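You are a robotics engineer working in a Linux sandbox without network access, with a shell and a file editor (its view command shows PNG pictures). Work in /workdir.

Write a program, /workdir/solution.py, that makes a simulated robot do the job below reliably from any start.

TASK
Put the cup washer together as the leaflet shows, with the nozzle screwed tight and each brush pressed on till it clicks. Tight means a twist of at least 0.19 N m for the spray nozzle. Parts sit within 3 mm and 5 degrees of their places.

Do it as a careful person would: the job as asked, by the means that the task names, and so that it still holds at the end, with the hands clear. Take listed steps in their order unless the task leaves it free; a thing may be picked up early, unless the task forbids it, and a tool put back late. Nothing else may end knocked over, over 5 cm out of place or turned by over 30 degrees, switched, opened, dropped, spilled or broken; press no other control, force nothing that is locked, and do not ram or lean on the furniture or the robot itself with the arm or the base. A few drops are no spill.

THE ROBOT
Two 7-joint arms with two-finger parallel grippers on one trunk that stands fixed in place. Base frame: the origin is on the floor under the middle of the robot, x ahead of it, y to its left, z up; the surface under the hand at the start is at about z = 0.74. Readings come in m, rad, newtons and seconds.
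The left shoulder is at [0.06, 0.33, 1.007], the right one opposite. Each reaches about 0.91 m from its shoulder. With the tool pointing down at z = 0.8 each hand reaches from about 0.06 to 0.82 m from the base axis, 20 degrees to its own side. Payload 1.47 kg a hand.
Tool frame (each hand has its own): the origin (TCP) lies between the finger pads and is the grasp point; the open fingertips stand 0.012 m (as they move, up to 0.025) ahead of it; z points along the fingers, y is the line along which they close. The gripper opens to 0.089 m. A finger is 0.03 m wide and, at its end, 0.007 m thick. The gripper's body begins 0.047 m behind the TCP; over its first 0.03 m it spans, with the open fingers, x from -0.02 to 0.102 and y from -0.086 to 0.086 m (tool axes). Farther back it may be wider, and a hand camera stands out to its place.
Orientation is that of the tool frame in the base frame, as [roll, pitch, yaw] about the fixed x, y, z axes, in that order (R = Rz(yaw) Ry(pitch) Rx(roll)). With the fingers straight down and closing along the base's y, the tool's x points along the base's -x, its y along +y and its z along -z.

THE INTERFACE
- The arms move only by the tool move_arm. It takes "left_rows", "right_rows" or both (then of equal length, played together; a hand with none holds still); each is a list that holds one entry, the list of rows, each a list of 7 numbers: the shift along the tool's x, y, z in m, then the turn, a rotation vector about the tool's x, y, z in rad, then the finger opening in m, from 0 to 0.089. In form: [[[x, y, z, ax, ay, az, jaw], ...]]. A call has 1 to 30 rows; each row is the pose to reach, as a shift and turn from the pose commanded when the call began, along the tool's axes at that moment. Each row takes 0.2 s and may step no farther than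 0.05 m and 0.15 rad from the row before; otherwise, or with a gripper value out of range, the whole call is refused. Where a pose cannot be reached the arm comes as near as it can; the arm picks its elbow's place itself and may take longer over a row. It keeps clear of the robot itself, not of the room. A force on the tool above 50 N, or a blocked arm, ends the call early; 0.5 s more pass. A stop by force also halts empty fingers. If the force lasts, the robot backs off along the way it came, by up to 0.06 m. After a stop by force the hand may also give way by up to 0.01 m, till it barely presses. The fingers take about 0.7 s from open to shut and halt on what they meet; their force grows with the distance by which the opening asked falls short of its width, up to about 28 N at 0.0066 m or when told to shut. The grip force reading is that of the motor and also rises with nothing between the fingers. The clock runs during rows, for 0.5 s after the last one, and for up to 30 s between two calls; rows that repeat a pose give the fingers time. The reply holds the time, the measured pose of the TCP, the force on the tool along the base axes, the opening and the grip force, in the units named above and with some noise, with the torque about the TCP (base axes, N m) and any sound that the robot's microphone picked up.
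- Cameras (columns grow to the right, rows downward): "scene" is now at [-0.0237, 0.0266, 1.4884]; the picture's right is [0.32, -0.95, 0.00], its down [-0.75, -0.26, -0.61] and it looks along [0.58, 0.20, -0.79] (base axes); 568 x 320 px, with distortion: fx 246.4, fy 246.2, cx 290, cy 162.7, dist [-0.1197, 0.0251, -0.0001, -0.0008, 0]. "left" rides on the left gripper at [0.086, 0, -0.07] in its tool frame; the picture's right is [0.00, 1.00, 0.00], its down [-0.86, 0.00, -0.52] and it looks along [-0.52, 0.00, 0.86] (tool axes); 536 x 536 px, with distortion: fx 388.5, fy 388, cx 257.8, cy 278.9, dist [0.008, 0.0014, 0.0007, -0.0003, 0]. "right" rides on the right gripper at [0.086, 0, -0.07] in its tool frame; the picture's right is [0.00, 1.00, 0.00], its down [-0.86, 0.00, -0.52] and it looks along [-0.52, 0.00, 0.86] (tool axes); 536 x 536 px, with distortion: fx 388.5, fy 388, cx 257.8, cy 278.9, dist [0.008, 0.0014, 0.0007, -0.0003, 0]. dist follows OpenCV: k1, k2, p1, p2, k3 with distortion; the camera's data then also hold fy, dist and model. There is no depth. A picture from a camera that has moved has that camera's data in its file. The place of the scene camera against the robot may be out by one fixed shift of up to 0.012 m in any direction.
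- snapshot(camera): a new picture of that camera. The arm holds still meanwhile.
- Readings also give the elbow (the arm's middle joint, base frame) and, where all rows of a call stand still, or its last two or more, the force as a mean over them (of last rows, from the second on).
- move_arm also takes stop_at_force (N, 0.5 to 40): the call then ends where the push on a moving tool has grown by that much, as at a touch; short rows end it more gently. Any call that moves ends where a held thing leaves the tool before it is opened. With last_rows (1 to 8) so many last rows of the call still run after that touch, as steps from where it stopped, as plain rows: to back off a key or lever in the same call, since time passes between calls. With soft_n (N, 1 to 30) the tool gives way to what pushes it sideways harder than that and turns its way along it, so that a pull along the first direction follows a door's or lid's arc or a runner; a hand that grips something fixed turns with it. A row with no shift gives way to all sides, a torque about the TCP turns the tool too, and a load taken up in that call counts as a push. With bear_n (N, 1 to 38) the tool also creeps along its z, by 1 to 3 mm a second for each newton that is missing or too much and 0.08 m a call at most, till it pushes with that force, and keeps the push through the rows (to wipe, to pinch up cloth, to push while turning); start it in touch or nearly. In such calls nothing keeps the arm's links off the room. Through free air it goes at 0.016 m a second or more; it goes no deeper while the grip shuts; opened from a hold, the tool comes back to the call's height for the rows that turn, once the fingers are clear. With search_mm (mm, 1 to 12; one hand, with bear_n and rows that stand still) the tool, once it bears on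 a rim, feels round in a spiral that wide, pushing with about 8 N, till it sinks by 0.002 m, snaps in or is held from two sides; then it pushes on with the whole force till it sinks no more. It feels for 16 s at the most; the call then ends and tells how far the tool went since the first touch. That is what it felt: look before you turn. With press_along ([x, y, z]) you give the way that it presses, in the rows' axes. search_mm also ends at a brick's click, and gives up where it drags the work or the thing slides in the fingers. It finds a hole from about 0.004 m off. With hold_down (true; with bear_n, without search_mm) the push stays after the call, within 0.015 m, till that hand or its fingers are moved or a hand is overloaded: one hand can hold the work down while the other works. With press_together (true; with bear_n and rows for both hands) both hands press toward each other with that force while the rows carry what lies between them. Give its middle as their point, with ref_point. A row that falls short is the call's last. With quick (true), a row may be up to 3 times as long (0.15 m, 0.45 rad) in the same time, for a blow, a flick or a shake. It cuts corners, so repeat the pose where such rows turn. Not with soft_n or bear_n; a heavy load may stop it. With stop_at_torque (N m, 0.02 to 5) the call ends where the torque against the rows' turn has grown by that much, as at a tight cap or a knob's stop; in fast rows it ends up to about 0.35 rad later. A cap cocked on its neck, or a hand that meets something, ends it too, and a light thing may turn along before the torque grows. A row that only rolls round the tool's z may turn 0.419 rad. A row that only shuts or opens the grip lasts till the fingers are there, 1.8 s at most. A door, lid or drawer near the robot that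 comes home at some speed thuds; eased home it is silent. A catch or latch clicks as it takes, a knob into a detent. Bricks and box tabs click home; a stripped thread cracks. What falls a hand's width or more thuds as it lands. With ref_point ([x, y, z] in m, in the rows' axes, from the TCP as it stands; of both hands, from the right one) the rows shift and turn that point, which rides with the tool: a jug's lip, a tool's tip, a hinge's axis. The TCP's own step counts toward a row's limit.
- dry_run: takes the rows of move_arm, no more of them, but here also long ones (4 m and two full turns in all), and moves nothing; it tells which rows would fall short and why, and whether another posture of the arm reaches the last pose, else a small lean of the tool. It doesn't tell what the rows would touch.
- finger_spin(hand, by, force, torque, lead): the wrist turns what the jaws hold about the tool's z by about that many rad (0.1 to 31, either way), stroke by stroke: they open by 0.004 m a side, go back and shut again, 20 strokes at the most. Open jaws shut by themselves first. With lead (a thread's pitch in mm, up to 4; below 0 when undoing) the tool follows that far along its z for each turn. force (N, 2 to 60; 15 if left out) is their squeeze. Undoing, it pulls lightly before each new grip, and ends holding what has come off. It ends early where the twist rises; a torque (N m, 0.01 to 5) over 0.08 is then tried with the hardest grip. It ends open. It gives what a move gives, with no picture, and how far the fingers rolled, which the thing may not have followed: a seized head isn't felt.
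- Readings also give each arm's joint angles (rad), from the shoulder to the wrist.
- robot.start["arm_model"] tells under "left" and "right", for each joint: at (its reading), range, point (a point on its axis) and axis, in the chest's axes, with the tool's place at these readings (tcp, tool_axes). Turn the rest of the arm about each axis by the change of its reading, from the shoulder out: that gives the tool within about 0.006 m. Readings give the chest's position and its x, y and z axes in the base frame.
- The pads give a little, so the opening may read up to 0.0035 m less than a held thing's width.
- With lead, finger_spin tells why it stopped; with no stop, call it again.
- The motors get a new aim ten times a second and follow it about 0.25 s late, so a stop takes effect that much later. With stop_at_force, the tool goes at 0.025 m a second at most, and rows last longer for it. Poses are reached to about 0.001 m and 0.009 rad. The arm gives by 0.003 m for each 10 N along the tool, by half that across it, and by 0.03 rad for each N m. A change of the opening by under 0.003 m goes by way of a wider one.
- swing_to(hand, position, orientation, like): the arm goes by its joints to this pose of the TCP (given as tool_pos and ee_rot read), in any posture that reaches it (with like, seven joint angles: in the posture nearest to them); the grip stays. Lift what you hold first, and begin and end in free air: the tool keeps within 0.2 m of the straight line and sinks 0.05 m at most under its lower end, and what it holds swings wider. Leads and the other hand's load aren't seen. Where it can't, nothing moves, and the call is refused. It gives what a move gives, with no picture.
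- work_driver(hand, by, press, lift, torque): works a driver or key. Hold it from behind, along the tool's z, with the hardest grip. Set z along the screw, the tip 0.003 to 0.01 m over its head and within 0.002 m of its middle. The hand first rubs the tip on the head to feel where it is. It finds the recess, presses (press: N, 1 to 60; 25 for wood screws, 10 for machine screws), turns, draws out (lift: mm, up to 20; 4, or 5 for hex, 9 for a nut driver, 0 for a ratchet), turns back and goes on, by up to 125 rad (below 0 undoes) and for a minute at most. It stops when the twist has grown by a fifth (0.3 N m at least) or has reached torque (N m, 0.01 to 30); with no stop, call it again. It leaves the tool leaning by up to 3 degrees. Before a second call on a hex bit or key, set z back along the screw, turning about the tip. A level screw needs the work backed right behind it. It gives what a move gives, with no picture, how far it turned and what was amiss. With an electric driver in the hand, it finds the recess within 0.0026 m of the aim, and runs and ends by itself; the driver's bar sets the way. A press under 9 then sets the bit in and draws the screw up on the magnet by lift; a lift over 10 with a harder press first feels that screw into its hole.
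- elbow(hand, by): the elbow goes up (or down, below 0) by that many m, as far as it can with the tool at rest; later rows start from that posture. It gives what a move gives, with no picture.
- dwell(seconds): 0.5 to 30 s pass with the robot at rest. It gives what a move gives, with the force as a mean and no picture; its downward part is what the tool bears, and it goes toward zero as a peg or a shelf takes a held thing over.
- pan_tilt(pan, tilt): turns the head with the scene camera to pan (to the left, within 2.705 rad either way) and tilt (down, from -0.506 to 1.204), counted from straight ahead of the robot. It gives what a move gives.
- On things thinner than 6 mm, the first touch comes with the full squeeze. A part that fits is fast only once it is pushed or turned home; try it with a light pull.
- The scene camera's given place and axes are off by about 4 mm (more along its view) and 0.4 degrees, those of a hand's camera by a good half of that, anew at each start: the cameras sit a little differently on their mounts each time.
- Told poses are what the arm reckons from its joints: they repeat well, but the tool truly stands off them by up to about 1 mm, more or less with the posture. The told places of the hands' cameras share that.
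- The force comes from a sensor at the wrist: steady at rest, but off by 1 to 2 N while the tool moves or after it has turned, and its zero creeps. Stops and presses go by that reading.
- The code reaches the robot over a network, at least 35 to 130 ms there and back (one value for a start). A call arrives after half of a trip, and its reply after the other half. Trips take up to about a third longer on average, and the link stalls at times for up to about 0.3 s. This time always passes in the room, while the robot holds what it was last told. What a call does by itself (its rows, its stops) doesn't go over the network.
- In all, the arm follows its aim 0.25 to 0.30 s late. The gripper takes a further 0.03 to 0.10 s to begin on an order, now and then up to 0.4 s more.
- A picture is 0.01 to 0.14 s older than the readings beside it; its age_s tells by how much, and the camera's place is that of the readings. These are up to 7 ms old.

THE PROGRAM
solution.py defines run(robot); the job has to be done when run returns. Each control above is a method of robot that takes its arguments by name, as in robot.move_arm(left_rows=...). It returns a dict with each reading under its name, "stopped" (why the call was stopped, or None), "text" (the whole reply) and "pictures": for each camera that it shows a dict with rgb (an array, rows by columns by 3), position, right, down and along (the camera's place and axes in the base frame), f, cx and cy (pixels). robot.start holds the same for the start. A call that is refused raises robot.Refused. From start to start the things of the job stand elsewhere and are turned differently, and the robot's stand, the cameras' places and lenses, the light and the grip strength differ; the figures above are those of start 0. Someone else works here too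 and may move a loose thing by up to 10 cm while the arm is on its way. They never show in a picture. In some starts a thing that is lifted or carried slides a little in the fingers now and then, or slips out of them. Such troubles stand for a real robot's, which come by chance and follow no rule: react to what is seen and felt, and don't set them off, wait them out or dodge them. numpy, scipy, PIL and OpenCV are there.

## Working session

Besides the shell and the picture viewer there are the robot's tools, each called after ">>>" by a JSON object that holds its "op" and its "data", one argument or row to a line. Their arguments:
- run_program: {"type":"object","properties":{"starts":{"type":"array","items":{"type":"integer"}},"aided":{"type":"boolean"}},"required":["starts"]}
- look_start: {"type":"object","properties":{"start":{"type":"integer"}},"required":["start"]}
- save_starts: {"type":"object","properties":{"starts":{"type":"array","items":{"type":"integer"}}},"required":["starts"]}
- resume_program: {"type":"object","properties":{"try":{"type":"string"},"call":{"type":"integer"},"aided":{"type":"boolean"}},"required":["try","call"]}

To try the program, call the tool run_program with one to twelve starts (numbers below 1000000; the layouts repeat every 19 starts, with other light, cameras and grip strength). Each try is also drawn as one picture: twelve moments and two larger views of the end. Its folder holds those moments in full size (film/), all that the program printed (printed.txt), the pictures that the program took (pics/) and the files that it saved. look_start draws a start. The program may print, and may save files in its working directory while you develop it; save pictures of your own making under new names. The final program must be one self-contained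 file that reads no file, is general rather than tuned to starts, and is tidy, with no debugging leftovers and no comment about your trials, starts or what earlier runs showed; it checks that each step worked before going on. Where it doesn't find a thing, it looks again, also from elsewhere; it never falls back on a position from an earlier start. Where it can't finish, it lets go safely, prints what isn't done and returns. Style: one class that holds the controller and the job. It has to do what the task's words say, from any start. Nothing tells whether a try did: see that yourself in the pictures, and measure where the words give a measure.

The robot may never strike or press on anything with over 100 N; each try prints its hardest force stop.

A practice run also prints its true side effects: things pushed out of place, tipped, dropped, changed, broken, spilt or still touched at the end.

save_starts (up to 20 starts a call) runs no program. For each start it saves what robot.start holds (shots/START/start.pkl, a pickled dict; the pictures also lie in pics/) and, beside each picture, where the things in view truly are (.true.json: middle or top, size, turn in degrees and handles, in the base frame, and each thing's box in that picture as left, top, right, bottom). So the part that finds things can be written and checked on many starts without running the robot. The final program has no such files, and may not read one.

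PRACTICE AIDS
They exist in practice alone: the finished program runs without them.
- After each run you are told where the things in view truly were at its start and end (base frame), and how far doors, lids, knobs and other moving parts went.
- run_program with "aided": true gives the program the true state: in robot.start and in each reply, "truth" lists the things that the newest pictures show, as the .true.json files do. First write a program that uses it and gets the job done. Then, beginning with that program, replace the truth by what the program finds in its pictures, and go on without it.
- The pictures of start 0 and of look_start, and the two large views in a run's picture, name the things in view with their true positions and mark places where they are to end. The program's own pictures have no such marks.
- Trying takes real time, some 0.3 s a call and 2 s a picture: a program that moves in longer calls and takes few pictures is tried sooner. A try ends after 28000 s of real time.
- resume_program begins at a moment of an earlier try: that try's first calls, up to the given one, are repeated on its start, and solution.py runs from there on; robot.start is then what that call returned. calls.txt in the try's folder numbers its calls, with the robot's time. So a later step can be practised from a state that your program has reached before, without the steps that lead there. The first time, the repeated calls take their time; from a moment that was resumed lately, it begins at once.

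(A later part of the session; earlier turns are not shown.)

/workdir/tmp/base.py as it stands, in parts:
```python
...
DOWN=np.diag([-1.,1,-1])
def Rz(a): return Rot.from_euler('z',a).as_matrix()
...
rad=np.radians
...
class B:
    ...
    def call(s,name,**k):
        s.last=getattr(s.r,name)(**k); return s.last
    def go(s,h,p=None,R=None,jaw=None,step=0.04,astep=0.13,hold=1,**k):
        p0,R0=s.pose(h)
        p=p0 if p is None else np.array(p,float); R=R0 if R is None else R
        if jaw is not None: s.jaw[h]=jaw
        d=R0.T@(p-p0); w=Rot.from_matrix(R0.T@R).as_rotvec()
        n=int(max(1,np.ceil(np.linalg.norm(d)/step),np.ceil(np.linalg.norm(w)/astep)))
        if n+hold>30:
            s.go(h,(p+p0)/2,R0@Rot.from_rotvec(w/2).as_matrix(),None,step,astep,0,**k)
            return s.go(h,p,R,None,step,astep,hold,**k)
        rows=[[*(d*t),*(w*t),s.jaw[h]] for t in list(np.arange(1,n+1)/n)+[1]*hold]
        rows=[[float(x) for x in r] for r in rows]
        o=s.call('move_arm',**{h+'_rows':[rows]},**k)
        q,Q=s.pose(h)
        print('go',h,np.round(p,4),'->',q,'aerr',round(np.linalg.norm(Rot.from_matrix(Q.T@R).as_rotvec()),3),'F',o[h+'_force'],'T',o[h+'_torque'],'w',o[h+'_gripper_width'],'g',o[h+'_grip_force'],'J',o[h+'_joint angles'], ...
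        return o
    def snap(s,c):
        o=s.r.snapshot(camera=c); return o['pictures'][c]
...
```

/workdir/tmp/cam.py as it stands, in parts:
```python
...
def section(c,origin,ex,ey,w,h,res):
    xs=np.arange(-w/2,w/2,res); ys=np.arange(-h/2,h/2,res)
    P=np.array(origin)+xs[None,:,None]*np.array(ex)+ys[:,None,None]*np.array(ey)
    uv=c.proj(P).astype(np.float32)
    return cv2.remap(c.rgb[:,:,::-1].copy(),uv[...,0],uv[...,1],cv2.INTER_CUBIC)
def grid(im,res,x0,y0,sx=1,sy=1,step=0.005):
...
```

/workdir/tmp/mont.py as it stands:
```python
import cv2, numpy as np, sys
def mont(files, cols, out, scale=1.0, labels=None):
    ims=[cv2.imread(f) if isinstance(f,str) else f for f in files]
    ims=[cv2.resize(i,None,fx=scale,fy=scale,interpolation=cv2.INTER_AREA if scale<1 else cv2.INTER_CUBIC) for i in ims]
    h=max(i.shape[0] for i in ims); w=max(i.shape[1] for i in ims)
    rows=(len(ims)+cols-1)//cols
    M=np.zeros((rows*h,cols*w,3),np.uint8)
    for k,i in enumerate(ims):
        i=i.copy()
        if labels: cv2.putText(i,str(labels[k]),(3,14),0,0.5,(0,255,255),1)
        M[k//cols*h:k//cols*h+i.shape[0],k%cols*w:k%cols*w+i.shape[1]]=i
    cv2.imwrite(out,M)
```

View /workdir/tmp/a.png

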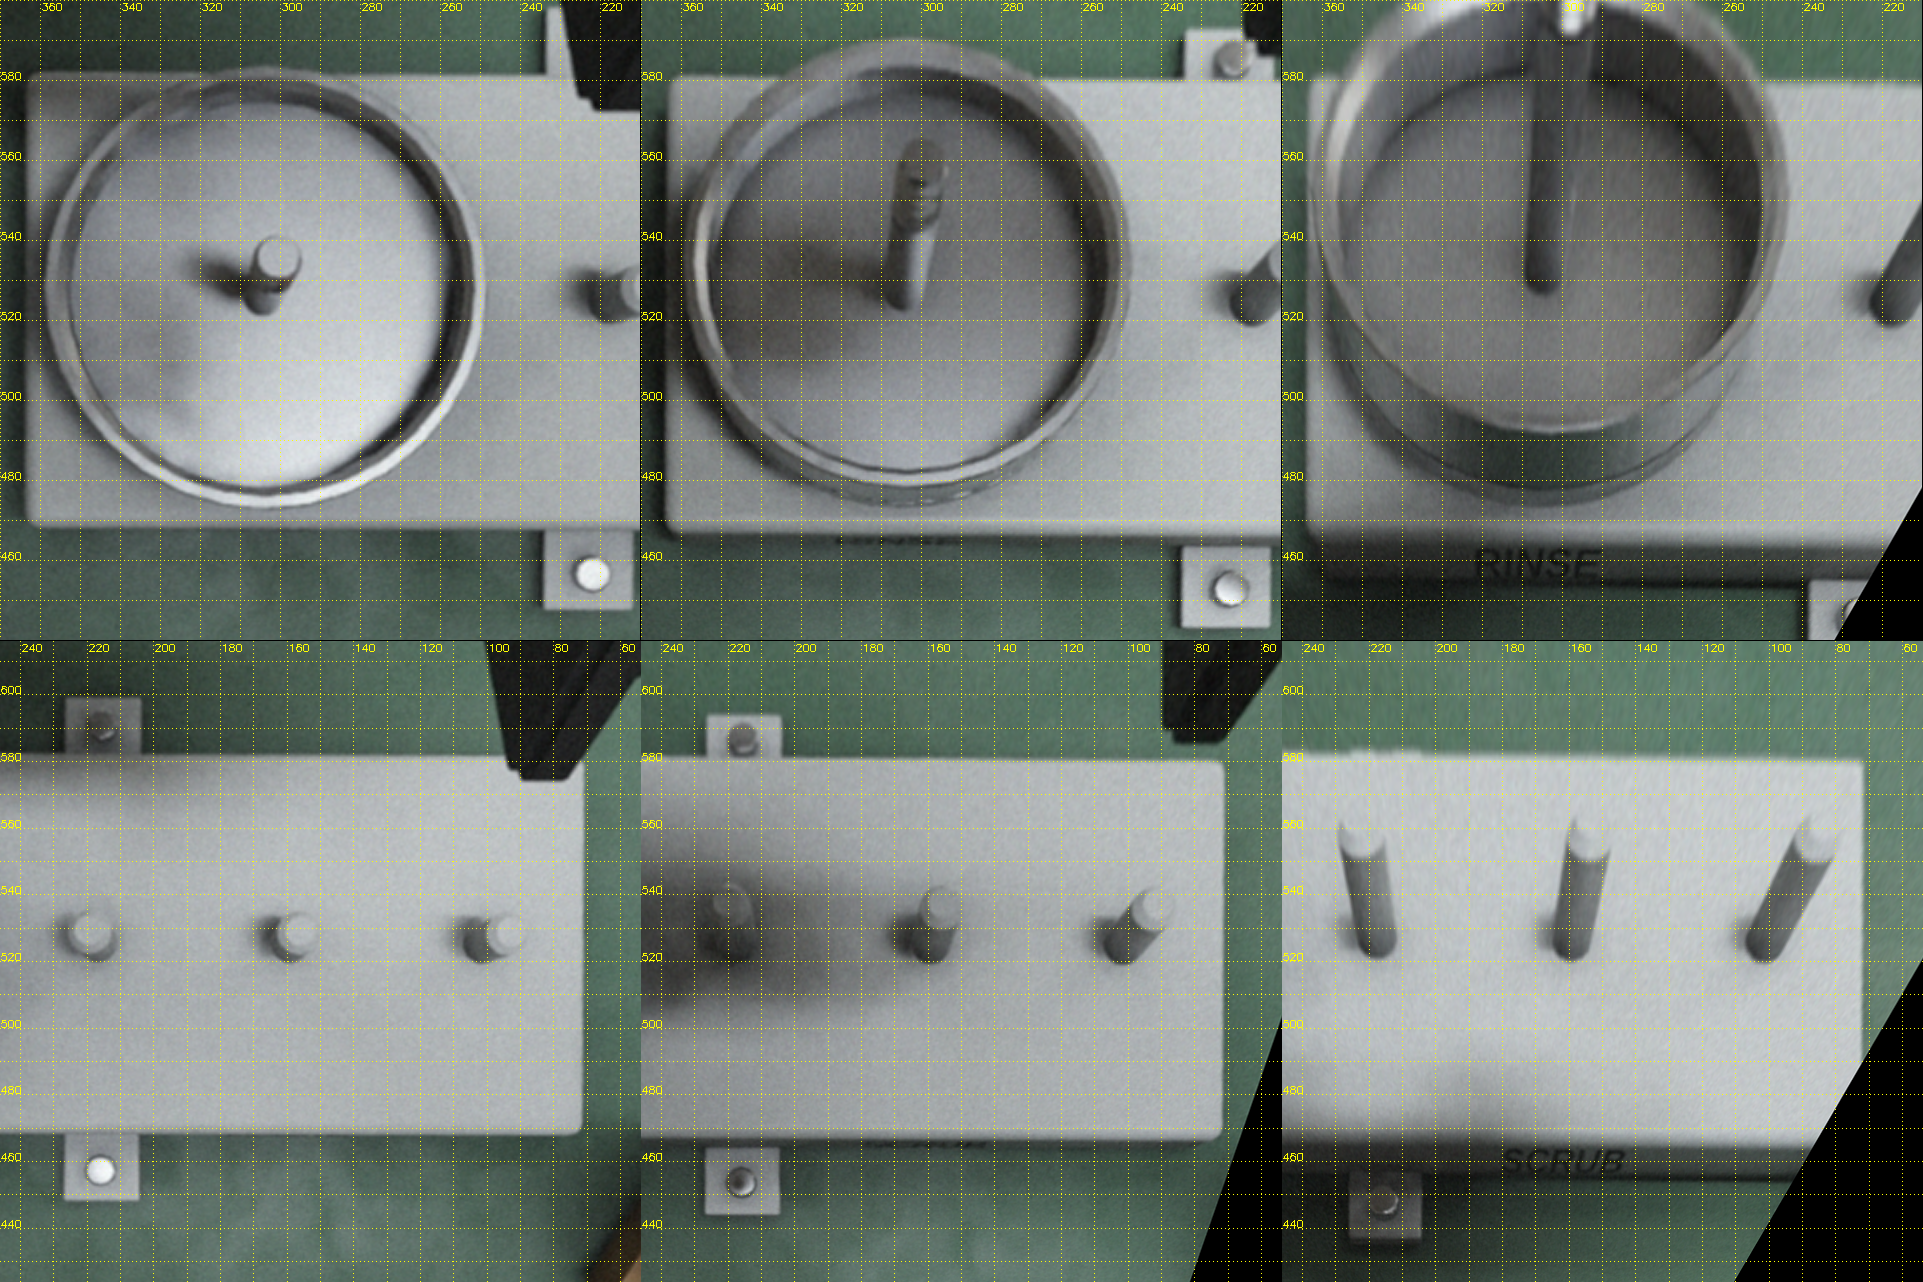

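```bash
cd /workdir; python3 - <<'E'
import sys,glob; sys.path.insert(0,'tmp')
from mont import *; from cam import *
C=lambda n: Cam(glob.glob(f'runs/004_start1/pics/{n:03d}_*.png')[0])
ims=[]
def vs(n,P,w,h,zc,res):
    c=C(n); d=np.array(P)-c.p[:2]; d/=np.linalg.norm(d); ex=[d[1],-d[0],0]
    im=section(c,[*P,zc],ex,[0,0,-1],w,h,res)
    im=(255*(im/255.)**0.7).astype(np.uint8)
    return grid(im,res,-w/2,zc+h/2,1,-1,0.005)
ims.append(vs(28,[0.5245,0.305],0.12,0.1,0.78,0.0002))
ims.append(vs(38,[0.525,0.160],0.06,0.05,0.77,0.0001))
ims.append(vs(44,[0.435,0.387],0.06,0.05,0.755,0.0001))
ims.append(vs(9,[0.32,0.387],0.06,0.05,0.755,0.0001))
ims.append(vs(18,[0.362,0.165],0.06,0.05,0.755,0.0001))
ims.append(vs(51,[0.507,-0.034],0.18,0.15,0.815,0.0003))
for n,P,z in ((5,[0.32,0.387],0.756),(14,[0.362,0.165],0.756),(14,[0.362,0.165],0.750)):
    res=0.0002
    ims.append(grid(section(C(n),[*P,z],[0,-1,0],[-1,0,0],0.12,0.1,res),res,0.06,0.05,-1,-1))
mont(ims,3,'tmp/a.png')
E
```

```text
(no output)
```

View /workdir/tmp/a.png

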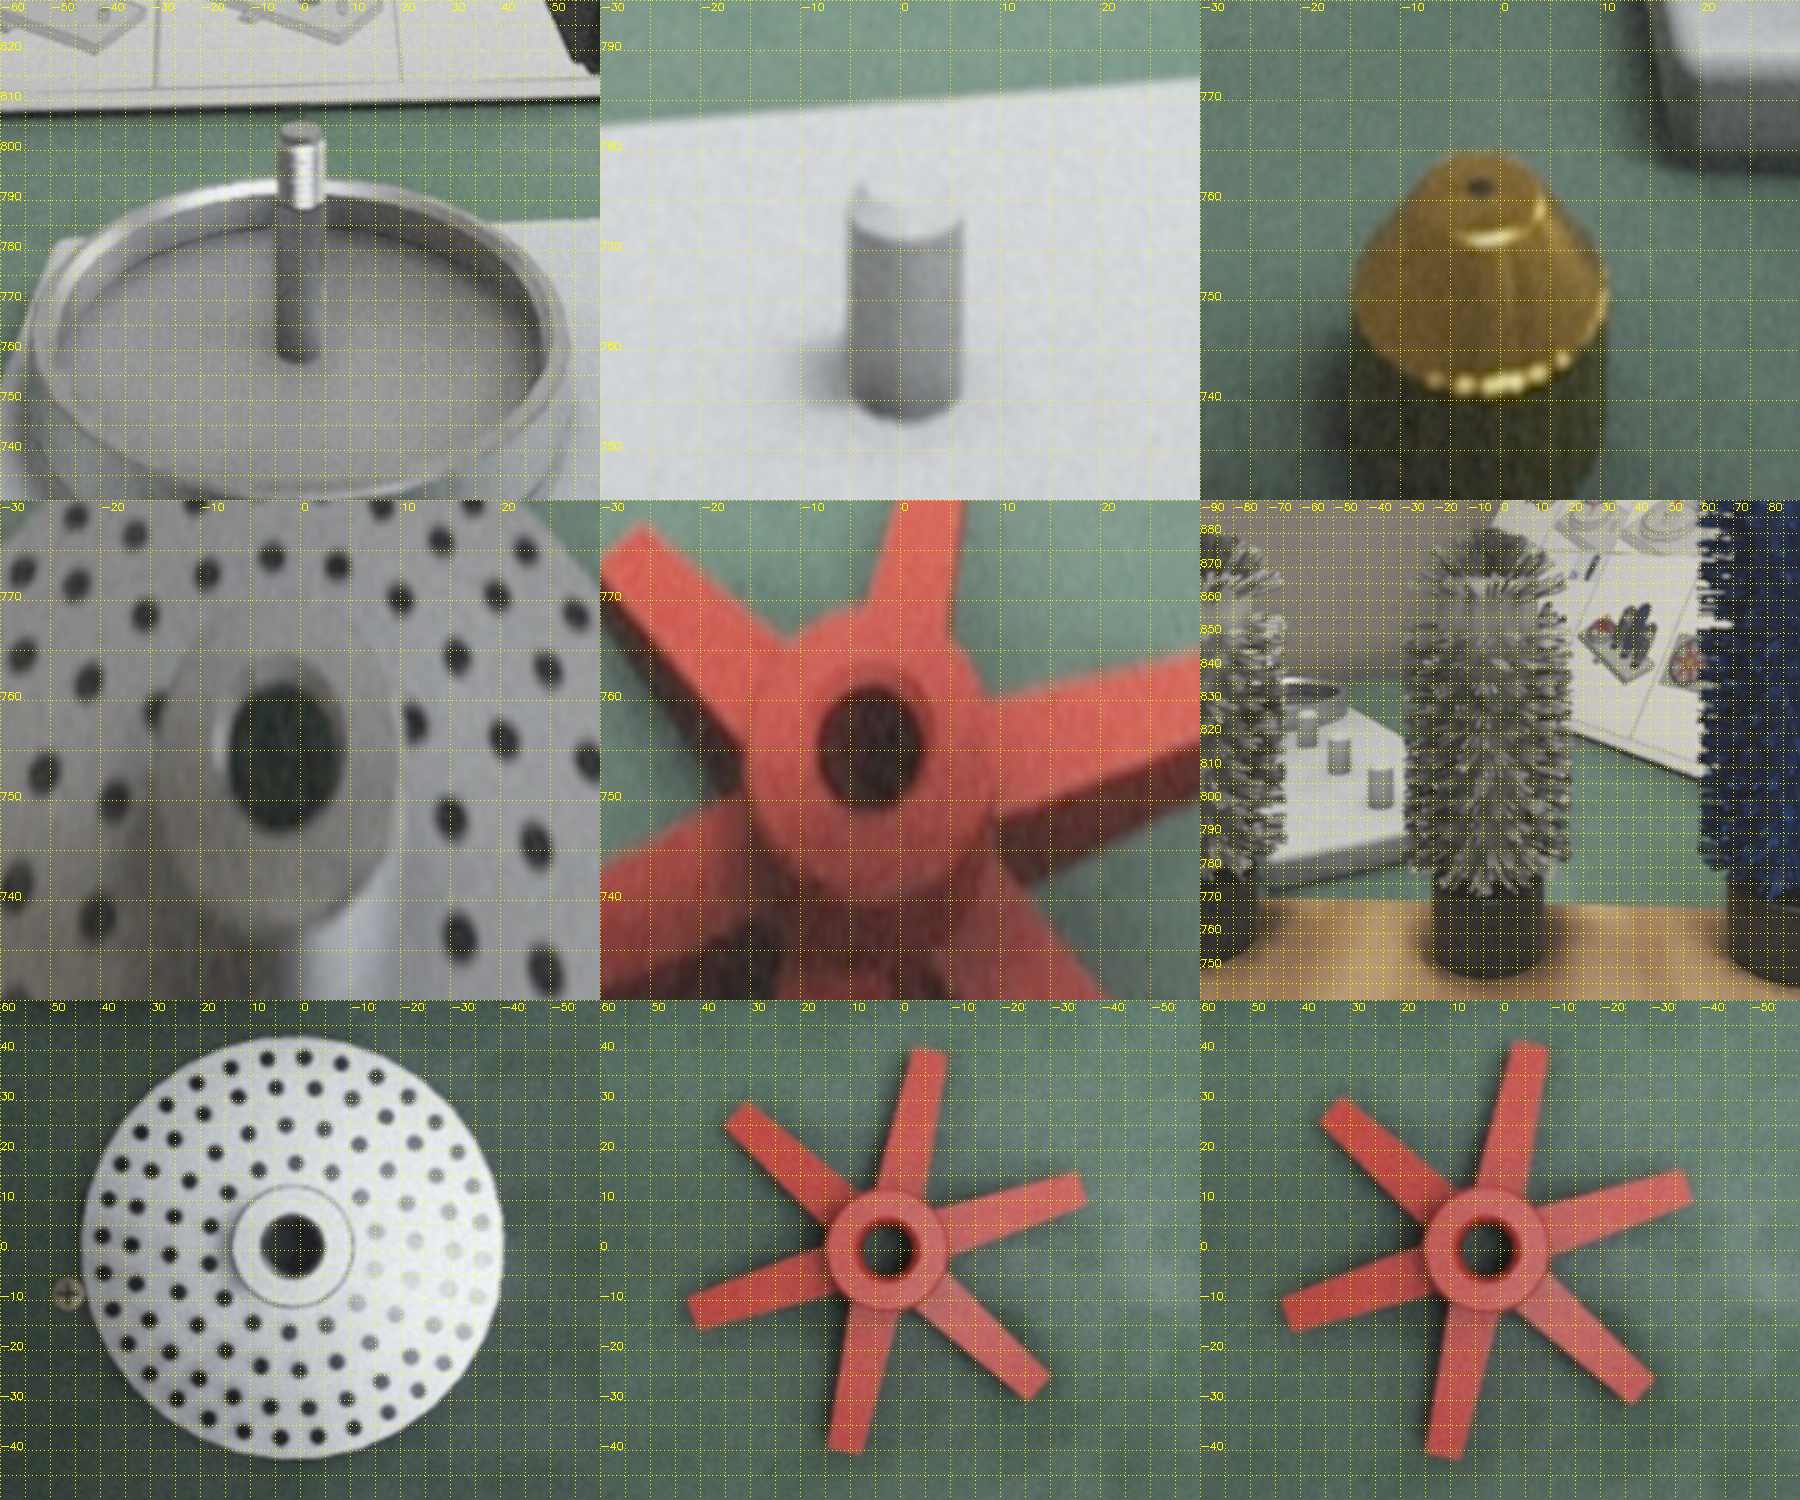

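```bash
cd /workdir; cat >> tmp/base.py <<'E'
    def still(s,h,n=3,jaw=None,**k):
        if jaw is not None: s.jaw[h]=jaw
        o=s.call('move_arm',**{h+'_rows':[[[0,0,0,0,0,0,s.jaw[h]]]*n]},**k)
        s.show(h,'still'); return o
    def show(s,h,tag=''):
        o=s.last
        std=('time_s','left_','right_','chest','head')
        extra=[l for l in o['text'].split('\n') if not l.startswith(std) and 'joints allow' not in l]
        print(tag,o['time_s'],o[h+'_tool_pos'],o[h+'_ee_rot'],'F',o[h+'_force'],'T',o[h+'_torque'],'w',o[h+'_gripper_width'],'g',o[h+'_grip_force'],o['stopped'],extra)
E
cat tmp/base.py > solution.py; cat >> solution.py <<'E'
def run(robot):
    b=B(robot); L='left'
    o=b.go('right',[0.35,-0.35,1.08],DOWN)
    b.go(L,[0.40,0.28,0.80],DOWN)
    for j in (0.089,0.07,0.05,0.035,0.024,0.0):
        b.go(L,[0.40,0.28,0.775],DOWN,j,hold=4)
        b.go(L,[0.40,0.28,0.745],DOWN,stop_at_force=3); b.show(L,'touch %g'%j)
        b.go(L,[0.40,0.28,0.78],DOWN)
    b.go(L,[0.32,0.387,0.82],DOWN,0.05,hold=3)
    b.go(L,[0.32,0.387,0.769],DOWN,stop_at_force=5); b.snap(L)
    b.still(L,1,0.0); b.snap(L)
    b.go(L,[0.32,0.387,0.84],DOWN); b.snap(L)
    b.go(L,[0.524,0.3025,0.84],DOWN); b.snap(L)
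    print(robot.dry_run(left_rows=[[[-0.3,0,0,0,0,0,0],[0,0,0,0,0,-1,0],[0,0,0,0,0,1,0]]]))
    b.go(L,[0.524,0.3025,0.78],DOWN,stop_at_force=4); b.show(L); b.snap(L)
    b.still(L,2,0.04); b.snap(L)
    b.go(L,[0.524,0.3025,0.9],DOWN,0.089); o=robot.snapshot(camera=L); print(o['truth'])
E
```

```text
(no output)
```

>>> {"op": "run_program", "data": {
  "starts": [1],
  "aided": true
}}

```text
start 1: the program ran to its end; ended at 47 s after 36 calls; force stops 1, the hardest at 50 N; side effects: none; picture: runs/005_start1/film.png
truly, at the start (base frame, m): round strainer middle [0.32, 0.387, 0.748], turned -104.0 degrees; rinser star middle [0.362, 0.165, 0.748], turned 48.0 degrees; spray nozzle middle [0.435, 0.387, 0.751], turned 95.0 degrees; short brush middle [0.433, 0.014, 0.818], turned 57.0 degrees; tall brush middle [0.581, -0.082, 0.836], turned 57.0 degrees; short brush middle [0.507, -0.034, 0.818], turned 57.0 degrees; brush rest middle [0.507, -0.034, 0.755], turned -123.0 degrees; red line plug middle [0.55, -0.233, 0.748], turned -18.0 degrees; blue line plug middle [0.604, -0.233, 0.748], turned -18.0 degrees; cup washer leaflet middle [0.801, 0.247, 0.873], turned -90.0 degrees; yellow line plug middle [0.658, -0.233, 0.748], turned -18.0 degrees
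truly, at the end (base frame, m): round strainer middle [0.524, 0.303, 0.768], turned -107.0 degrees; rinser star middle [0.362, 0.165, 0.748], turned 48.0 degrees; spray nozzle middle [0.435, 0.387, 0.751], turned 95.0 degrees; short brush middle [0.433, 0.014, 0.818], turned 57.0 degrees; tall brush middle [0.581, -0.082, 0.836], turned 57.0 degrees; short brush middle [0.507, -0.034, 0.818], turned 57.0 degrees; cup washer leaflet middle [0.801, 0.247, 0.873], turned -90.0 degrees; brush rest middle [0.507, -0.034, 0.755], turned -123.0 degrees; red line plug middle [0.55, -0.233, 0.748], turned -18.0 degrees; blue line plug middle [0.604, -0.233, 0.748], turned -18.0 degrees
01] w 0.0237 g 23.3 J [-2.033, -0.56, 2.073, 2.217, 0.728, 0.775, 2.686] stopped in row 2 (left hand): the force on the tool changed by as much as was asked; the commanded pose now lies on the row's line, as far along as the tool got []
 43.9 [0.5243, 0.3027, 0.7913] [-3.141, 0.002, -3.141] F [1.2, 0.5, -0.8] T [0.0, 0.0, 0.01] w 0.0237 g 23.3 stopped in row 2 (left hand): the force on the tool changed by as much as was asked; the commanded pose now lies on the row's line, as far along as the tool got ['stops so far: 1, the hardest at 50 N', "stopped in row 2 (left hand): the force on the tool changed by as much as was asked; the commanded pose now lies on the row's line, as far along as the tool got"]
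still 45.2 [0.5244, 0.3027, 0.7913] [-3.141, 0.002, -3.141] F [0.3, 0.0, 0.0] T [0.0, 0.04, 0.0] w 0.0405 g 0.0 None ['stops so far: 1, the hardest at 50 N']
go left [0.524  0.3025 0.9   ] -> [0.5237 0.3027 0.9001] aerr 0.001 F [0.2, 0.1, -0.1] T [-0.02, 0.02, 0.0] w 0.0888 g 0.1 J [-1.716, -0.433, 1.672, 2.145, 0.513, 1.014, 2.819] None []
[{'name': 'round strainer', 'centre': [0.524, 0.303, 0.768], 'size': [0.091, 0.091, 0.016], 'yaw': -107.0, 'tilt': 0, 'foot_top_z': [0.76, 0.776]}, {'name': 'rinser star', 'centre': [0.362, 0.165, 0.748], 'size': [0.086, 0.078, 0.016], 'yaw': 48.0, 'tilt': 0, 'foot_top_z': [0.74, 0.756]}, {'name': 'spray nozzle', 'centre': [0.435, 0.387, 0.751], 'size': [0.025, 0.024, 0.022], 'yaw': 95.0, 'tilt': 0, 'foot_top_z': [0.74, 0.762]}, {'name': 'short brush', 'centre': [0.433, 0.014, 0.818], 'size': [0.049, 0.049, 0.125], 'yaw': 57.0, 'tilt': 0, 'foot_top_z': [0.756, 0.881]}, {'name': 'tall brush', 'centre': [0.581, -0.082, 0.836], 'size': [0.049, 0.049, 0.16], 'yaw': 57.0, 'tilt': 0, 'foot_top_z': [0.756, 0.916]}, {'name': 'short brush', 'centre': [0.507, -0.034, 0.818], 'size': [0.049, 0.049, 0.125], 'yaw': 57.0, 'tilt': 0, 'foot_top_z': [0.756, 0.881]}, {'name': 'cup washer leaflet', 'centre': [0.801, 0.247, 0.873], 'size': [0.42, 0.193, 0.265], 'yaw': -90.0, 'tilt': 0, 'foot_top_z': [0.74, 1.005]}, {'name': 'brush rest', 'centre': [0.507, -0.034, 0.755], 'size': [0.06, 0.25, 0.03], 'yaw': -123.0, 'tilt': 0, 'foot_top_z': [0.74, 0.77]}, {'name': 'red line plug', 'centre': [0.55, -0.233, 0.748], 'size': [0.016, 0.016, 0.053], 'yaw': -18.0, 'tilt': 90, 'foot_top_z': [0.74, 0.756]}, {'name': 'blue line plug', 'centre': [0.604, -0.233, 0.748], 'size': [0.016, 0.016, 0.053], 'yaw': -18.0, 'tilt': 90, 'foot_top_z': [0.74, 0.756]}]
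```

```bash
cd /workdir; cat > tmp/last.py <<'E'
import sys,glob; sys.path.insert(0,'/workdir/tmp')
from mont import *
d=sorted(glob.glob('/workdir/runs/*'))[-1]
f=[x for x in sorted(glob.glob(d+'/pics/*.png')) if '/000_' not in x]
a=sys.argv[1:]
if len(a)>2: f=f[int(a[2]):]
mont([cv2.imread(x)[::-1,::-1] if 'scene' not in x else cv2.imread(x) for x in f],int(a[0]) if a else 4,'/workdir/tmp/a.png',float(a[1]) if len(a)>1 else 0.7,[x.split('/')[-1] for x in f])
E
python3 tmp/last.py 3 0.8; grep -v '^go' $(ls -d runs/* | tail -1)/printed.txt
```

```text
touch 0.089 9.1 [0.4005, 0.2797, 0.7523] [3.138, 0.0, -3.141] F [0.0, 0.3, 0.8] T [0.0, 0.04, 0.01] w 0.0888 g 0.3 stopped in row 2 (left hand): the force on the tool changed by as much as was asked; the commanded pose now lies on the row's line, as far along as the tool got ["stopped in row 2 (left hand): the force on the tool changed by as much as was asked; the commanded pose now lies on the row's line, as far along as the tool got"]
touch 0.07 13.4 [0.4006, 0.2803, 0.7585] [3.14, -0.002, -3.14] F [-1.1, -0.3, 2.9] T [0.1, -0.06, 0.03] w 0.0705 g 1.2 stopped in row 1 (left hand): the force on the tool changed by as much as was asked; the commanded pose now lies on the row's line, as far along as the tool got ["stopped in row 1 (left hand): the force on the tool changed by as much as was asked; the commanded pose now lies on the row's line, as far along as the tool got"]
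touch 0.05 17.6 [0.4002, 0.2801, 0.7628] [-3.141, 0.002, -3.142] F [-0.2, -0.1, 1.3] T [0.02, 0.02, -0.01] w 0.0501 g 0.1 stopped in row 1 (left hand): the force on the tool changed by as much as was asked; the commanded pose now lies on the row's line, as far along as the tool got ["stopped in row 1 (left hand): the force on the tool changed by as much as was asked; the commanded pose now lies on the row's line, as far along as the tool got"]
touch 0.035 21.7 [0.4009, 0.2801, 0.7644] [3.137, -0.002, -3.142] F [-0.3, 0.0, 0.9] T [-0.04, -0.01, -0.01] w 0.0351 g 0.1 stopped in row 1 (left hand): the force on the tool changed by as much as was asked; the commanded pose now lies on the row's line, as far along as the tool got ["stopped in row 1 (left hand): the force on the tool changed by as much as was asked; the commanded pose now lies on the row's line, as far along as the tool got"]
touch 0.024 25.8 [0.3996, 0.2805, 0.7652] [-3.14, 0.002, -3.142] F [-1.0, -0.6, 2.2] T [0.08, -0.03, 0.01] w 0.024 g 0.1 stopped in row 1 (left hand): the force on the tool changed by as much as was asked; the commanded pose now lies on the row's line, as far along as the tool got ["stopped in row 1 (left hand): the force on the tool changed by as much as was asked; the commanded pose now lies on the row's line, as far along as the tool got"]
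touch 0 29.7 [0.4006, 0.2803, 0.7645] [-3.136, -0.002, 3.141] F [0.3, -0.1, 0.2] T [0.02, 0.04, 0.0] w 0.0 g 18.2 stopped in row 1 (left hand): the force on the tool passed its limit at 50 N (the readings are from after the stop); the commanded pose is now the measured one ['stops so far: 1, the hardest at 50 N', 'stopped in row 1 (left hand): the force on the tool passed its limit at 50 N (the readings are from after the stop); the commanded pose is now the measured one']
still 37.1 [0.3198, 0.3877, 0.7688] [3.138, 0.0, 3.14] F [0.0, -0.2, 0.1] T [0.05, -0.02, 0.0] w 0.024 g 22.9 None ['stops so far: 1, the hardest at 50 N']
{'stopped': None, 'text': 'left hand would fall short: row 1, 2, 3 (row 1: joint 7 at its end (1 is at the shoulder); short by 0.045 m and 0.0 rad; another posture of the arm reaches the last pose)', 'left hand would fall short': 'row 1, 2, 3 (row 1: joint 7 at its end (1 is at the shoulder); short by 0.045 m and 0.0 rad; another posture of the arm reaches the last pose)', 'truth': [{'name': 'round strainer', 'centre': [0.525, 0.304, 0.817], 'size': [0.091, 0.091, 0.016], 'yaw': -106.0, 'tilt': 0, 'foot_top_z': [0.809, 0.825]}, {'name': 'rinser star', 'centre': [0.362, 0.165, 0.748], 'size': [0.086, 0.078, 0.016], 'yaw': 48.0, 'tilt': 0, 'foot_top_z': [0.74, 0.756]}, {'name': 'spray nozzle', 'centre': [0.435, 0.387, 0.751], 'size': [0.025, 0.024, 0.022], 'yaw': 95.0, 'tilt': 0, 'foot_top_z': [0.74, 0.762]}, {'name': 'short brush', 'centre': [0.433, 0.014, 0.818], 'size': [0.049, 0.049, 0.125], 'yaw': 57.0, 'tilt': 0, 'foot_top_z': [0.756, 0.881]}, {'name': 'tall brush', 'centre': [0.581, -0.082, 0.836], 'size': [0.049, 0.049, 0.16], 'yaw': 57.0, 'tilt': 0, 'foot_top_z': [0.756, 0.916]}, {'name': 'short brush', 'centre': [0.507, -0.034, 0.818], 'size':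 [0.049, 0.049, 0.125], 'yaw': 57.0, 'tilt': 0, 'foot_top_z': [0.756, 0.881]}, {'name': 'cup washer leaflet', 'centre': [0.801, 0.247, 0.873], 'size': [0.42, 0.193, 0.265], 'yaw': -90.0, 'tilt': 0, 'foot_top_z': [0.74, 1.005]}, {'name': 'brush rest', 'centre': [0.507, -0.034, 0.755], 'size': [0.06, 0.25, 0.03], 'yaw': -123.0, 'tilt': 0, 'foot_top_z': [0.74, 0.77]}, {'name': 'red line plug', 'centre': [0.55, -0.233, 0.748], 'size': [0.016, 0.016, 0.053], 'yaw': -18.0, 'tilt': 90, 'foot_top_z': [0.74, 0.756]}, {'name': 'blue line plug', 'centre': [0.604, -0.233, 0.748], 'size': [0.016, 0.016, 0.053], 'yaw': -18.0, 'tilt': 90, 'foot_top_z': [0.74, 0.756]}], 'pictures': {}}
 43.9 [0.5243, 0.3027, 0.7913] [-3.141, 0.002, -3.141] F [1.2, 0.5, -0.8] T [0.0, 0.0, 0.01] w 0.0237 g 23.3 stopped in row 2 (left hand): the force on the tool changed by as much as was asked; the commanded pose now lies on the row's line, as far along as the tool got ['stops so far: 1, the hardest at 50 N', "stopped in row 2 (left hand): the force on the tool changed by as much as was asked; the commanded pose now lies on the row's line, as far along as the tool got"]
still 45.2 [0.5244, 0.3027, 0.7913] [-3.141, 0.002, -3.141] F [0.3, 0.0, 0.0] T [0.0, 0.04, 0.0] w 0.0405 g 0.0 None ['stops so far: 1, the hardest at 50 N']
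[{'name': 'round strainer', 'centre': [0.524, 0.303, 0.768], 'size': [0.091, 0.091, 0.016], 'yaw': -107.0, 'tilt': 0, 'foot_top_z': [0.76, 0.776]}, {'name': 'rinser star', 'centre': [0.362, 0.165, 0.748], 'size': [0.086, 0.078, 0.016], 'yaw': 48.0, 'tilt': 0, 'foot_top_z': [0.74, 0.756]}, {'name': 'spray nozzle', 'centre': [0.435, 0.387, 0.751], 'size': [0.025, 0.024, 0.022], 'yaw': 95.0, 'tilt': 0, 'foot_top_z': [0.74, 0.762]}, {'name': 'short brush', 'centre': [0.433, 0.014, 0.818], 'size': [0.049, 0.049, 0.125], 'yaw': 57.0, 'tilt': 0, 'foot_top_z': [0.756, 0.881]}, {'name': 'tall brush', 'centre': [0.581, -0.082, 0.836], 'size': [0.049, 0.049, 0.16], 'yaw': 57.0, 'tilt': 0, 'foot_top_z': [0.756, 0.916]}, {'name': 'short brush', 'centre': [0.507, -0.034, 0.818], 'size': [0.049, 0.049, 0.125], 'yaw': 57.0, 'tilt': 0, 'foot_top_z': [0.756, 0.881]}, {'name': 'cup washer leaflet', 'centre': [0.801, 0.247, 0.873], 'size': [0.42, 0.193, 0.265], 'yaw': -90.0, 'tilt': 0, 'foot_top_z': [0.74, 1.005]}, {'name': 'brush rest', 'centre': [0.507, -0.034, 0.755], 'size': [0.06, 0.25, 0.03], 'yaw': -123.0, 'tilt': 0, 'foot_top_z': [0.74, 0.77]}, {'name': 'red line plug', 'centre': [0.55, -0.233, 0.748], 'size': [0.016, 0.016, 0.053], 'yaw': -18.0, 'tilt': 90, 'foot_top_z': [0.74, 0.756]}, {'name': 'blue line plug', 'centre': [0.604, -0.233, 0.748], 'size': [0.016, 0.016, 0.053], 'yaw': -18.0, 'tilt': 90, 'foot_top_z': [0.74, 0.756]}]
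```

View /workdir/tmp/a.png

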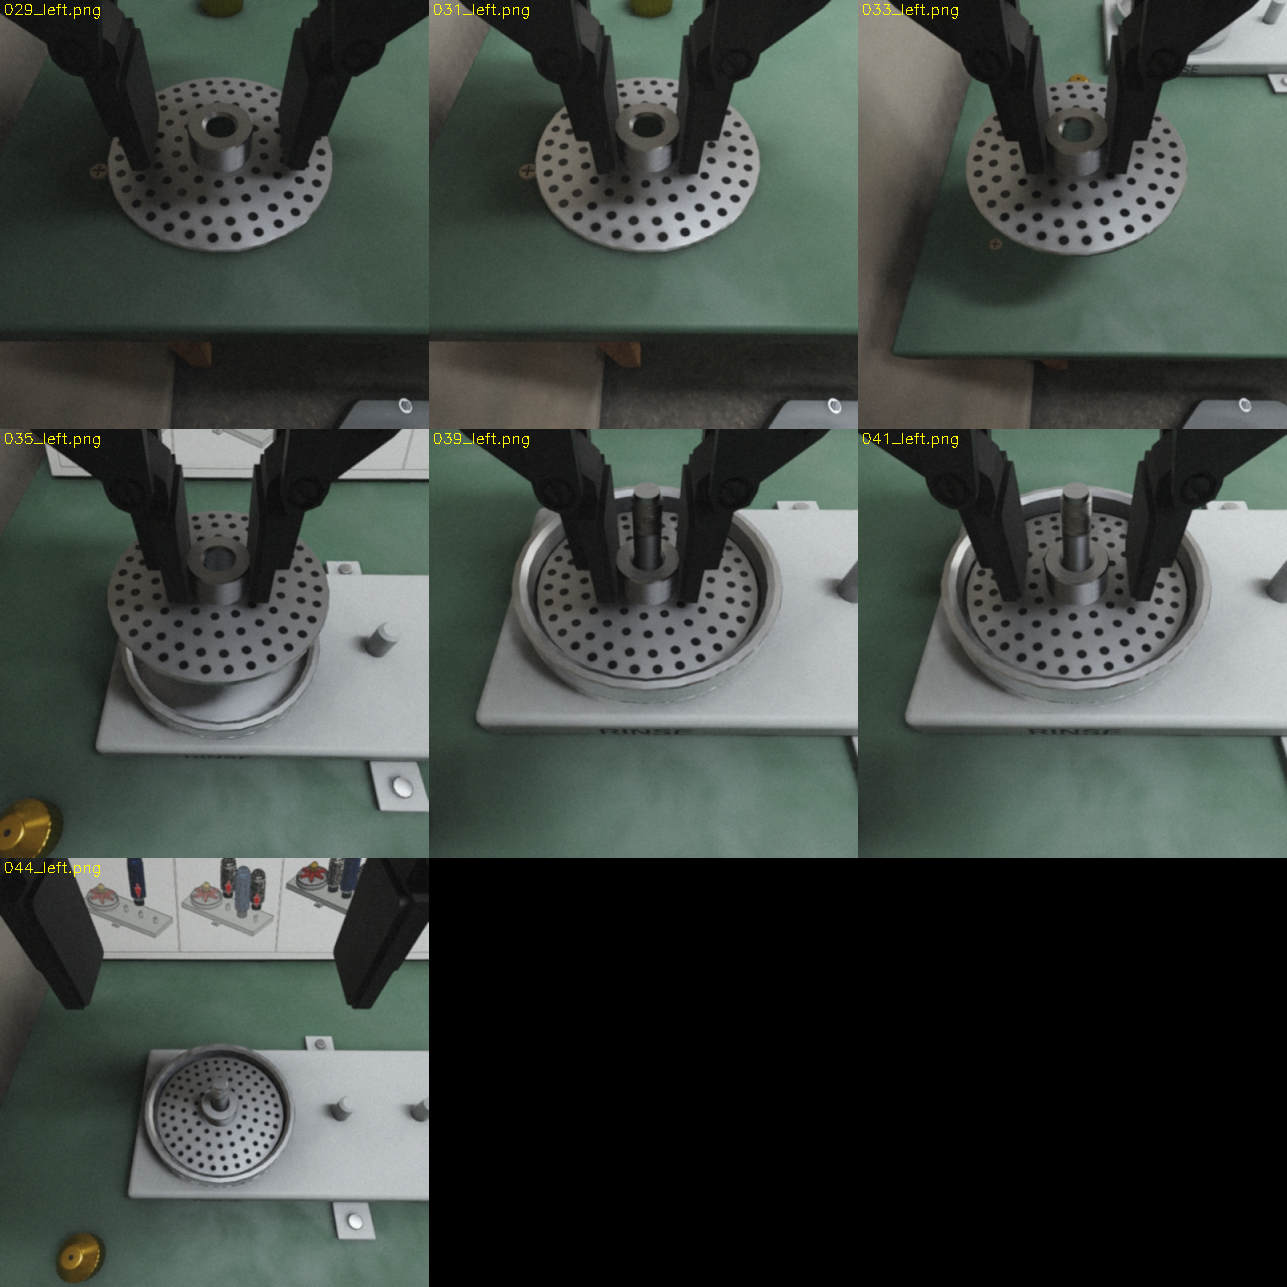

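```bash
cd /workdir; python3 - <<'E'
s=open('tmp/base.py').read()
import re
s=s.replace("""        print('go',h,np.round(p,4),'->',q,'aerr',round(np.linalg.norm(Rot.from_matrix(Q.T@R).as_rotvec()),3),'F',o[h+'_force'],'T',o[h+'_torque'],'w',o[h+'_gripper_width'],'g',o[h+'_grip_force'],'J',o[h+'_joint angles'],o['stopped'],list(o['pictures']))
""","""        if np.linalg.norm(q-p)>0.003 or np.linalg.norm(Rot.from_matrix(Q.T@R).as_rotvec())>0.02: s.show(h,'go short %s'%np.round(p,3))
""")
s=s.replace("""o[h+'_grip_force'],o['stopped'],extra)""","""o[h+'_grip_force'],'J7',o[h+'_joint angles'][6],[e[:260] for e in extra if 'stops so far' not in e])""")
s+='''
    def tr(s,name,o=None):
        o=o or s.last
        print('   truth',[(t['centre'],t['yaw'],t['tilt']) for t in o.get('truth',[]) if t['name']==name])
'''
open('tmp/base.py','w').write(s)
E
cat tmp/base.py > solution.py; cat >> solution.py <<'E'
def run(robot):
    b=B(robot); L='left'
    # star yaw 48: arms at 48+60k (seen at -12); closing axis bisects arms
    R=Rz(rad(-12))@DOWN
    b.go(L,[0.362,0.165,0.85],R,0.089)
    b.go(L,[0.362,0.165,0.7625],R,step=0.02); b.snap(L)
    b.still(L,1,0.0); b.snap(L); b.tr('rinser star')
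    b.go(L,[0.362,0.165,0.84],R); b.show(L); b.tr('rinser star')
    R=Rz(rad(-30))@DOWN
    b.go(L,[0.524,0.3027,0.84],R); b.snap(L); b.show(L); b.tr('rinser star')
    b.go(L,[0.524,0.3027,0.79],R,step=0.002,stop_at_force=4); b.show(L); b.snap(L); b.tr('rinser star')
    b.still(L,1,0.089); b.tr('rinser star')
    b.go(L,[0.524,0.3027,0.9],R); b.snap(L); b.tr('rinser star')
    b.go(L,[0.435,0.387,0.85],DOWN,0.05)
    b.go(L,[0.435,0.387,0.7675],DOWN,step=0.02)
    b.still(L,1,0.0); b.snap(L); b.tr('spray nozzle')
    b.go(L,[0.435,0.387,0.85],DOWN)
    R=Rz(rad(45))@DOWN
    b.go(L,[0.524,0.3027,0.84],R); b.snap(L); b.tr('spray nozzle')
    b.go(L,[0.524,0.3027,0.815],R,step=0.002,stop_at_force=3); b.show(L); b.snap(L); b.tr('spray nozzle')
    for i in range(3):
        b.call('finger_spin',hand=L,by=12.0,force=15,torque=0.25,lead=1.5); b.show(L); b.tr('spray nozzle'); b.tr('rinser star')
    b.snap(L)
E
```

```text
(no output)
```

>>> {"op": "resume_program", "data": {
  "try": "005_start1",
  "call": 36,
  "aided": true
}}

```text
start 1: the program ran to its end; ended at 119 s after 26 calls; force stops 1, the hardest at 50 N; side effects: none; picture: runs/006_start1/film.png
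truly, at the start (base frame, m): round strainer middle [0.32, 0.387, 0.748], turned -104.0 degrees; rinser star middle [0.362, 0.165, 0.748], turned 48.0 degrees; spray nozzle middle [0.435, 0.387, 0.751], turned 95.0 degrees; short brush middle [0.433, 0.014, 0.818], turned 57.0 degrees; tall brush middle [0.581, -0.082, 0.836], turned 57.0 degrees; short brush middle [0.507, -0.034, 0.818], turned 57.0 degrees; brush rest middle [0.507, -0.034, 0.755], turned -123.0 degrees; red line plug middle [0.55, -0.233, 0.748], turned -18.0 degrees; blue line plug middle [0.604, -0.233, 0.748], turned -18.0 degrees; cup washer leaflet middle [0.801, 0.247, 0.873], turned -90.0 degrees; yellow line plug middle [0.658, -0.233, 0.748], turned -18.0 degrees
truly, at the end (base frame, m): round strainer middle [0.525, 0.303, 0.768], turned -117.0 degrees; rinser star middle [0.505, 0.29, 0.799], turned -83.0 degrees; spray nozzle middle [0.436, 0.388, 0.751], turned 94.0 degrees; short brush middle [0.433, 0.014, 0.818], turned 57.0 degrees; tall brush middle [0.581, -0.082, 0.836], turned 57.0 degrees; short brush middle [0.507, -0.034, 0.818], turned 57.0 degrees; cup washer leaflet middle [0.801, 0.247, 0.873], turned -90.0 degrees; brush rest middle [0.507, -0.034, 0.755], turned -123.0 degrees; red line plug middle [0.55, -0.233, 0.748], turned -18.0 degrees; blue line plug middle [0.604, -0.233, 0.748], turned -18.0 degrees
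59.7 [0.5238, 0.3029, 0.8347] [3.138, -0.002, 2.617] F [-0.2, 0.2, 0.1] T [-0.02, -0.02, 0.0] w 0.0888 g 0.1 J7 2.239 []
   truth [([0.529, 0.314, 0.822], 29.0, 8)]
   truth [([0.53, 0.314, 0.887], 29.0, 8)]
go short [0.435 0.387 0.768] 64.8 [0.4364, 0.3831, 0.7743] [-3.126, 0.002, 3.136] F [-5.2, -8.4, 22.0] T [-0.55, 0.15, -0.11] w 0.0564 g 12.0 J7 2.463 []
still 65.8 [0.4372, 0.3845, 0.7764] [-3.11, 0.003, 3.133] F [-5.6, -4.8, 26.0] T [-1.15, 0.1, -0.2] w 0.0516 g 17.3 J7 2.447 []
   truth [([0.436, 0.388, 0.751], 94.0, 0)]
go short [0.435 0.387 0.85 ] 67.1 [0.433, 0.3864, 0.8409] [3.107, 0.0, -3.136] F [-0.2, 0.0, -0.2] T [0.0, -0.03, -0.01] w 0.0453 g 22.9 J7 2.585 []
go short [0.524 0.303 0.84 ] 70.0 [0.5189, 0.3083, 0.8409] [3.138, -0.003, -2.4] F [0.7, -0.4, -0.9] T [0.07, 0.1, 0.0] w 0.0453 g 21.9 J7 3.054 ['left hand out of reach, approached as far as the arm can: row 7 (row 7: joint 7 at its end (1 is at the shoulder); short by 0.006 m and 0.035 rad)']
   truth [([0.436, 0.388, 0.751], 94.0, 0)]
go short [0.524 0.303 0.815] 71.9 [0.519, 0.3078, 0.8332] [3.138, -0.003, -2.4] F [-0.1, -0.1, -0.4] T [0.01, -0.01, 0.0] w 0.0453 g 21.3 J7 3.056 ['left hand out of reach, approached as far as the arm can: row 5 (row 5: joint 7 at its end (1 is at the shoulder); short by 0.003 m and 0.017 rad)']
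 71.9 [0.519, 0.3078, 0.8332] [3.138, -0.003, -2.4] F [-0.1, -0.1, -0.4] T [0.01, -0.01, 0.0] w 0.0453 g 21.3 J7 3.056 ['left hand out of reach, approached as far as the arm can: row 5 (row 5: joint 7 at its end (1 is at the shoulder); short by 0.003 m and 0.017 rad)']
   truth [([0.436, 0.388, 0.751], 94.0, 0)]
 95.6 [0.5241, 0.3102, 0.8549] [3.053, 0.001, 1.635] F [-0.3, 1.4, 3.3] T [-0.16, -0.38, 0.0] w 0.0096 g 22.7 J7 0.841 ['fingers rolled: 5.411', 'strokes: 2', 'stopped: the grip shut on nothing']
   truth [([0.436, 0.388, 0.751], 94.0, 0)]
   truth [([0.547, 0.31, 0.804], 99.0, 64)]
 116.5 [0.5247, 0.3055, 0.8638] [3.098, -0.07, 0.592] F [-1.9, 0.7, 1.3] T [-0.11, -0.26, -0.01] w 0.0 g 18.0 J7 -0.094 ['fingers rolled: 4.189', 'strokes: 2', 'stopped: the grip shut on nothing']
   truth [([0.436, 0.388, 0.751], 94.0, 0)]
   truth [([0.505, 0.29, 0.799], -83.0, 47)]
 118.6 [0.5247, 0.3056, 0.8638] [3.098, -0.07, 0.592] F [-1.6, 1.0, 1.2] T [-0.15, -0.21, -0.01] w 0.0 g 18.4 J7 -0.094 ['fingers rolled: 0.0', 'strokes: 0', 'stopped: the jaws are shut, and hold nothing']
   truth [([0.436, 0.388, 0.751], 94.0, 0)]
   truth [([0.505, 0.29, 0.799], -83.0, 47)]
```

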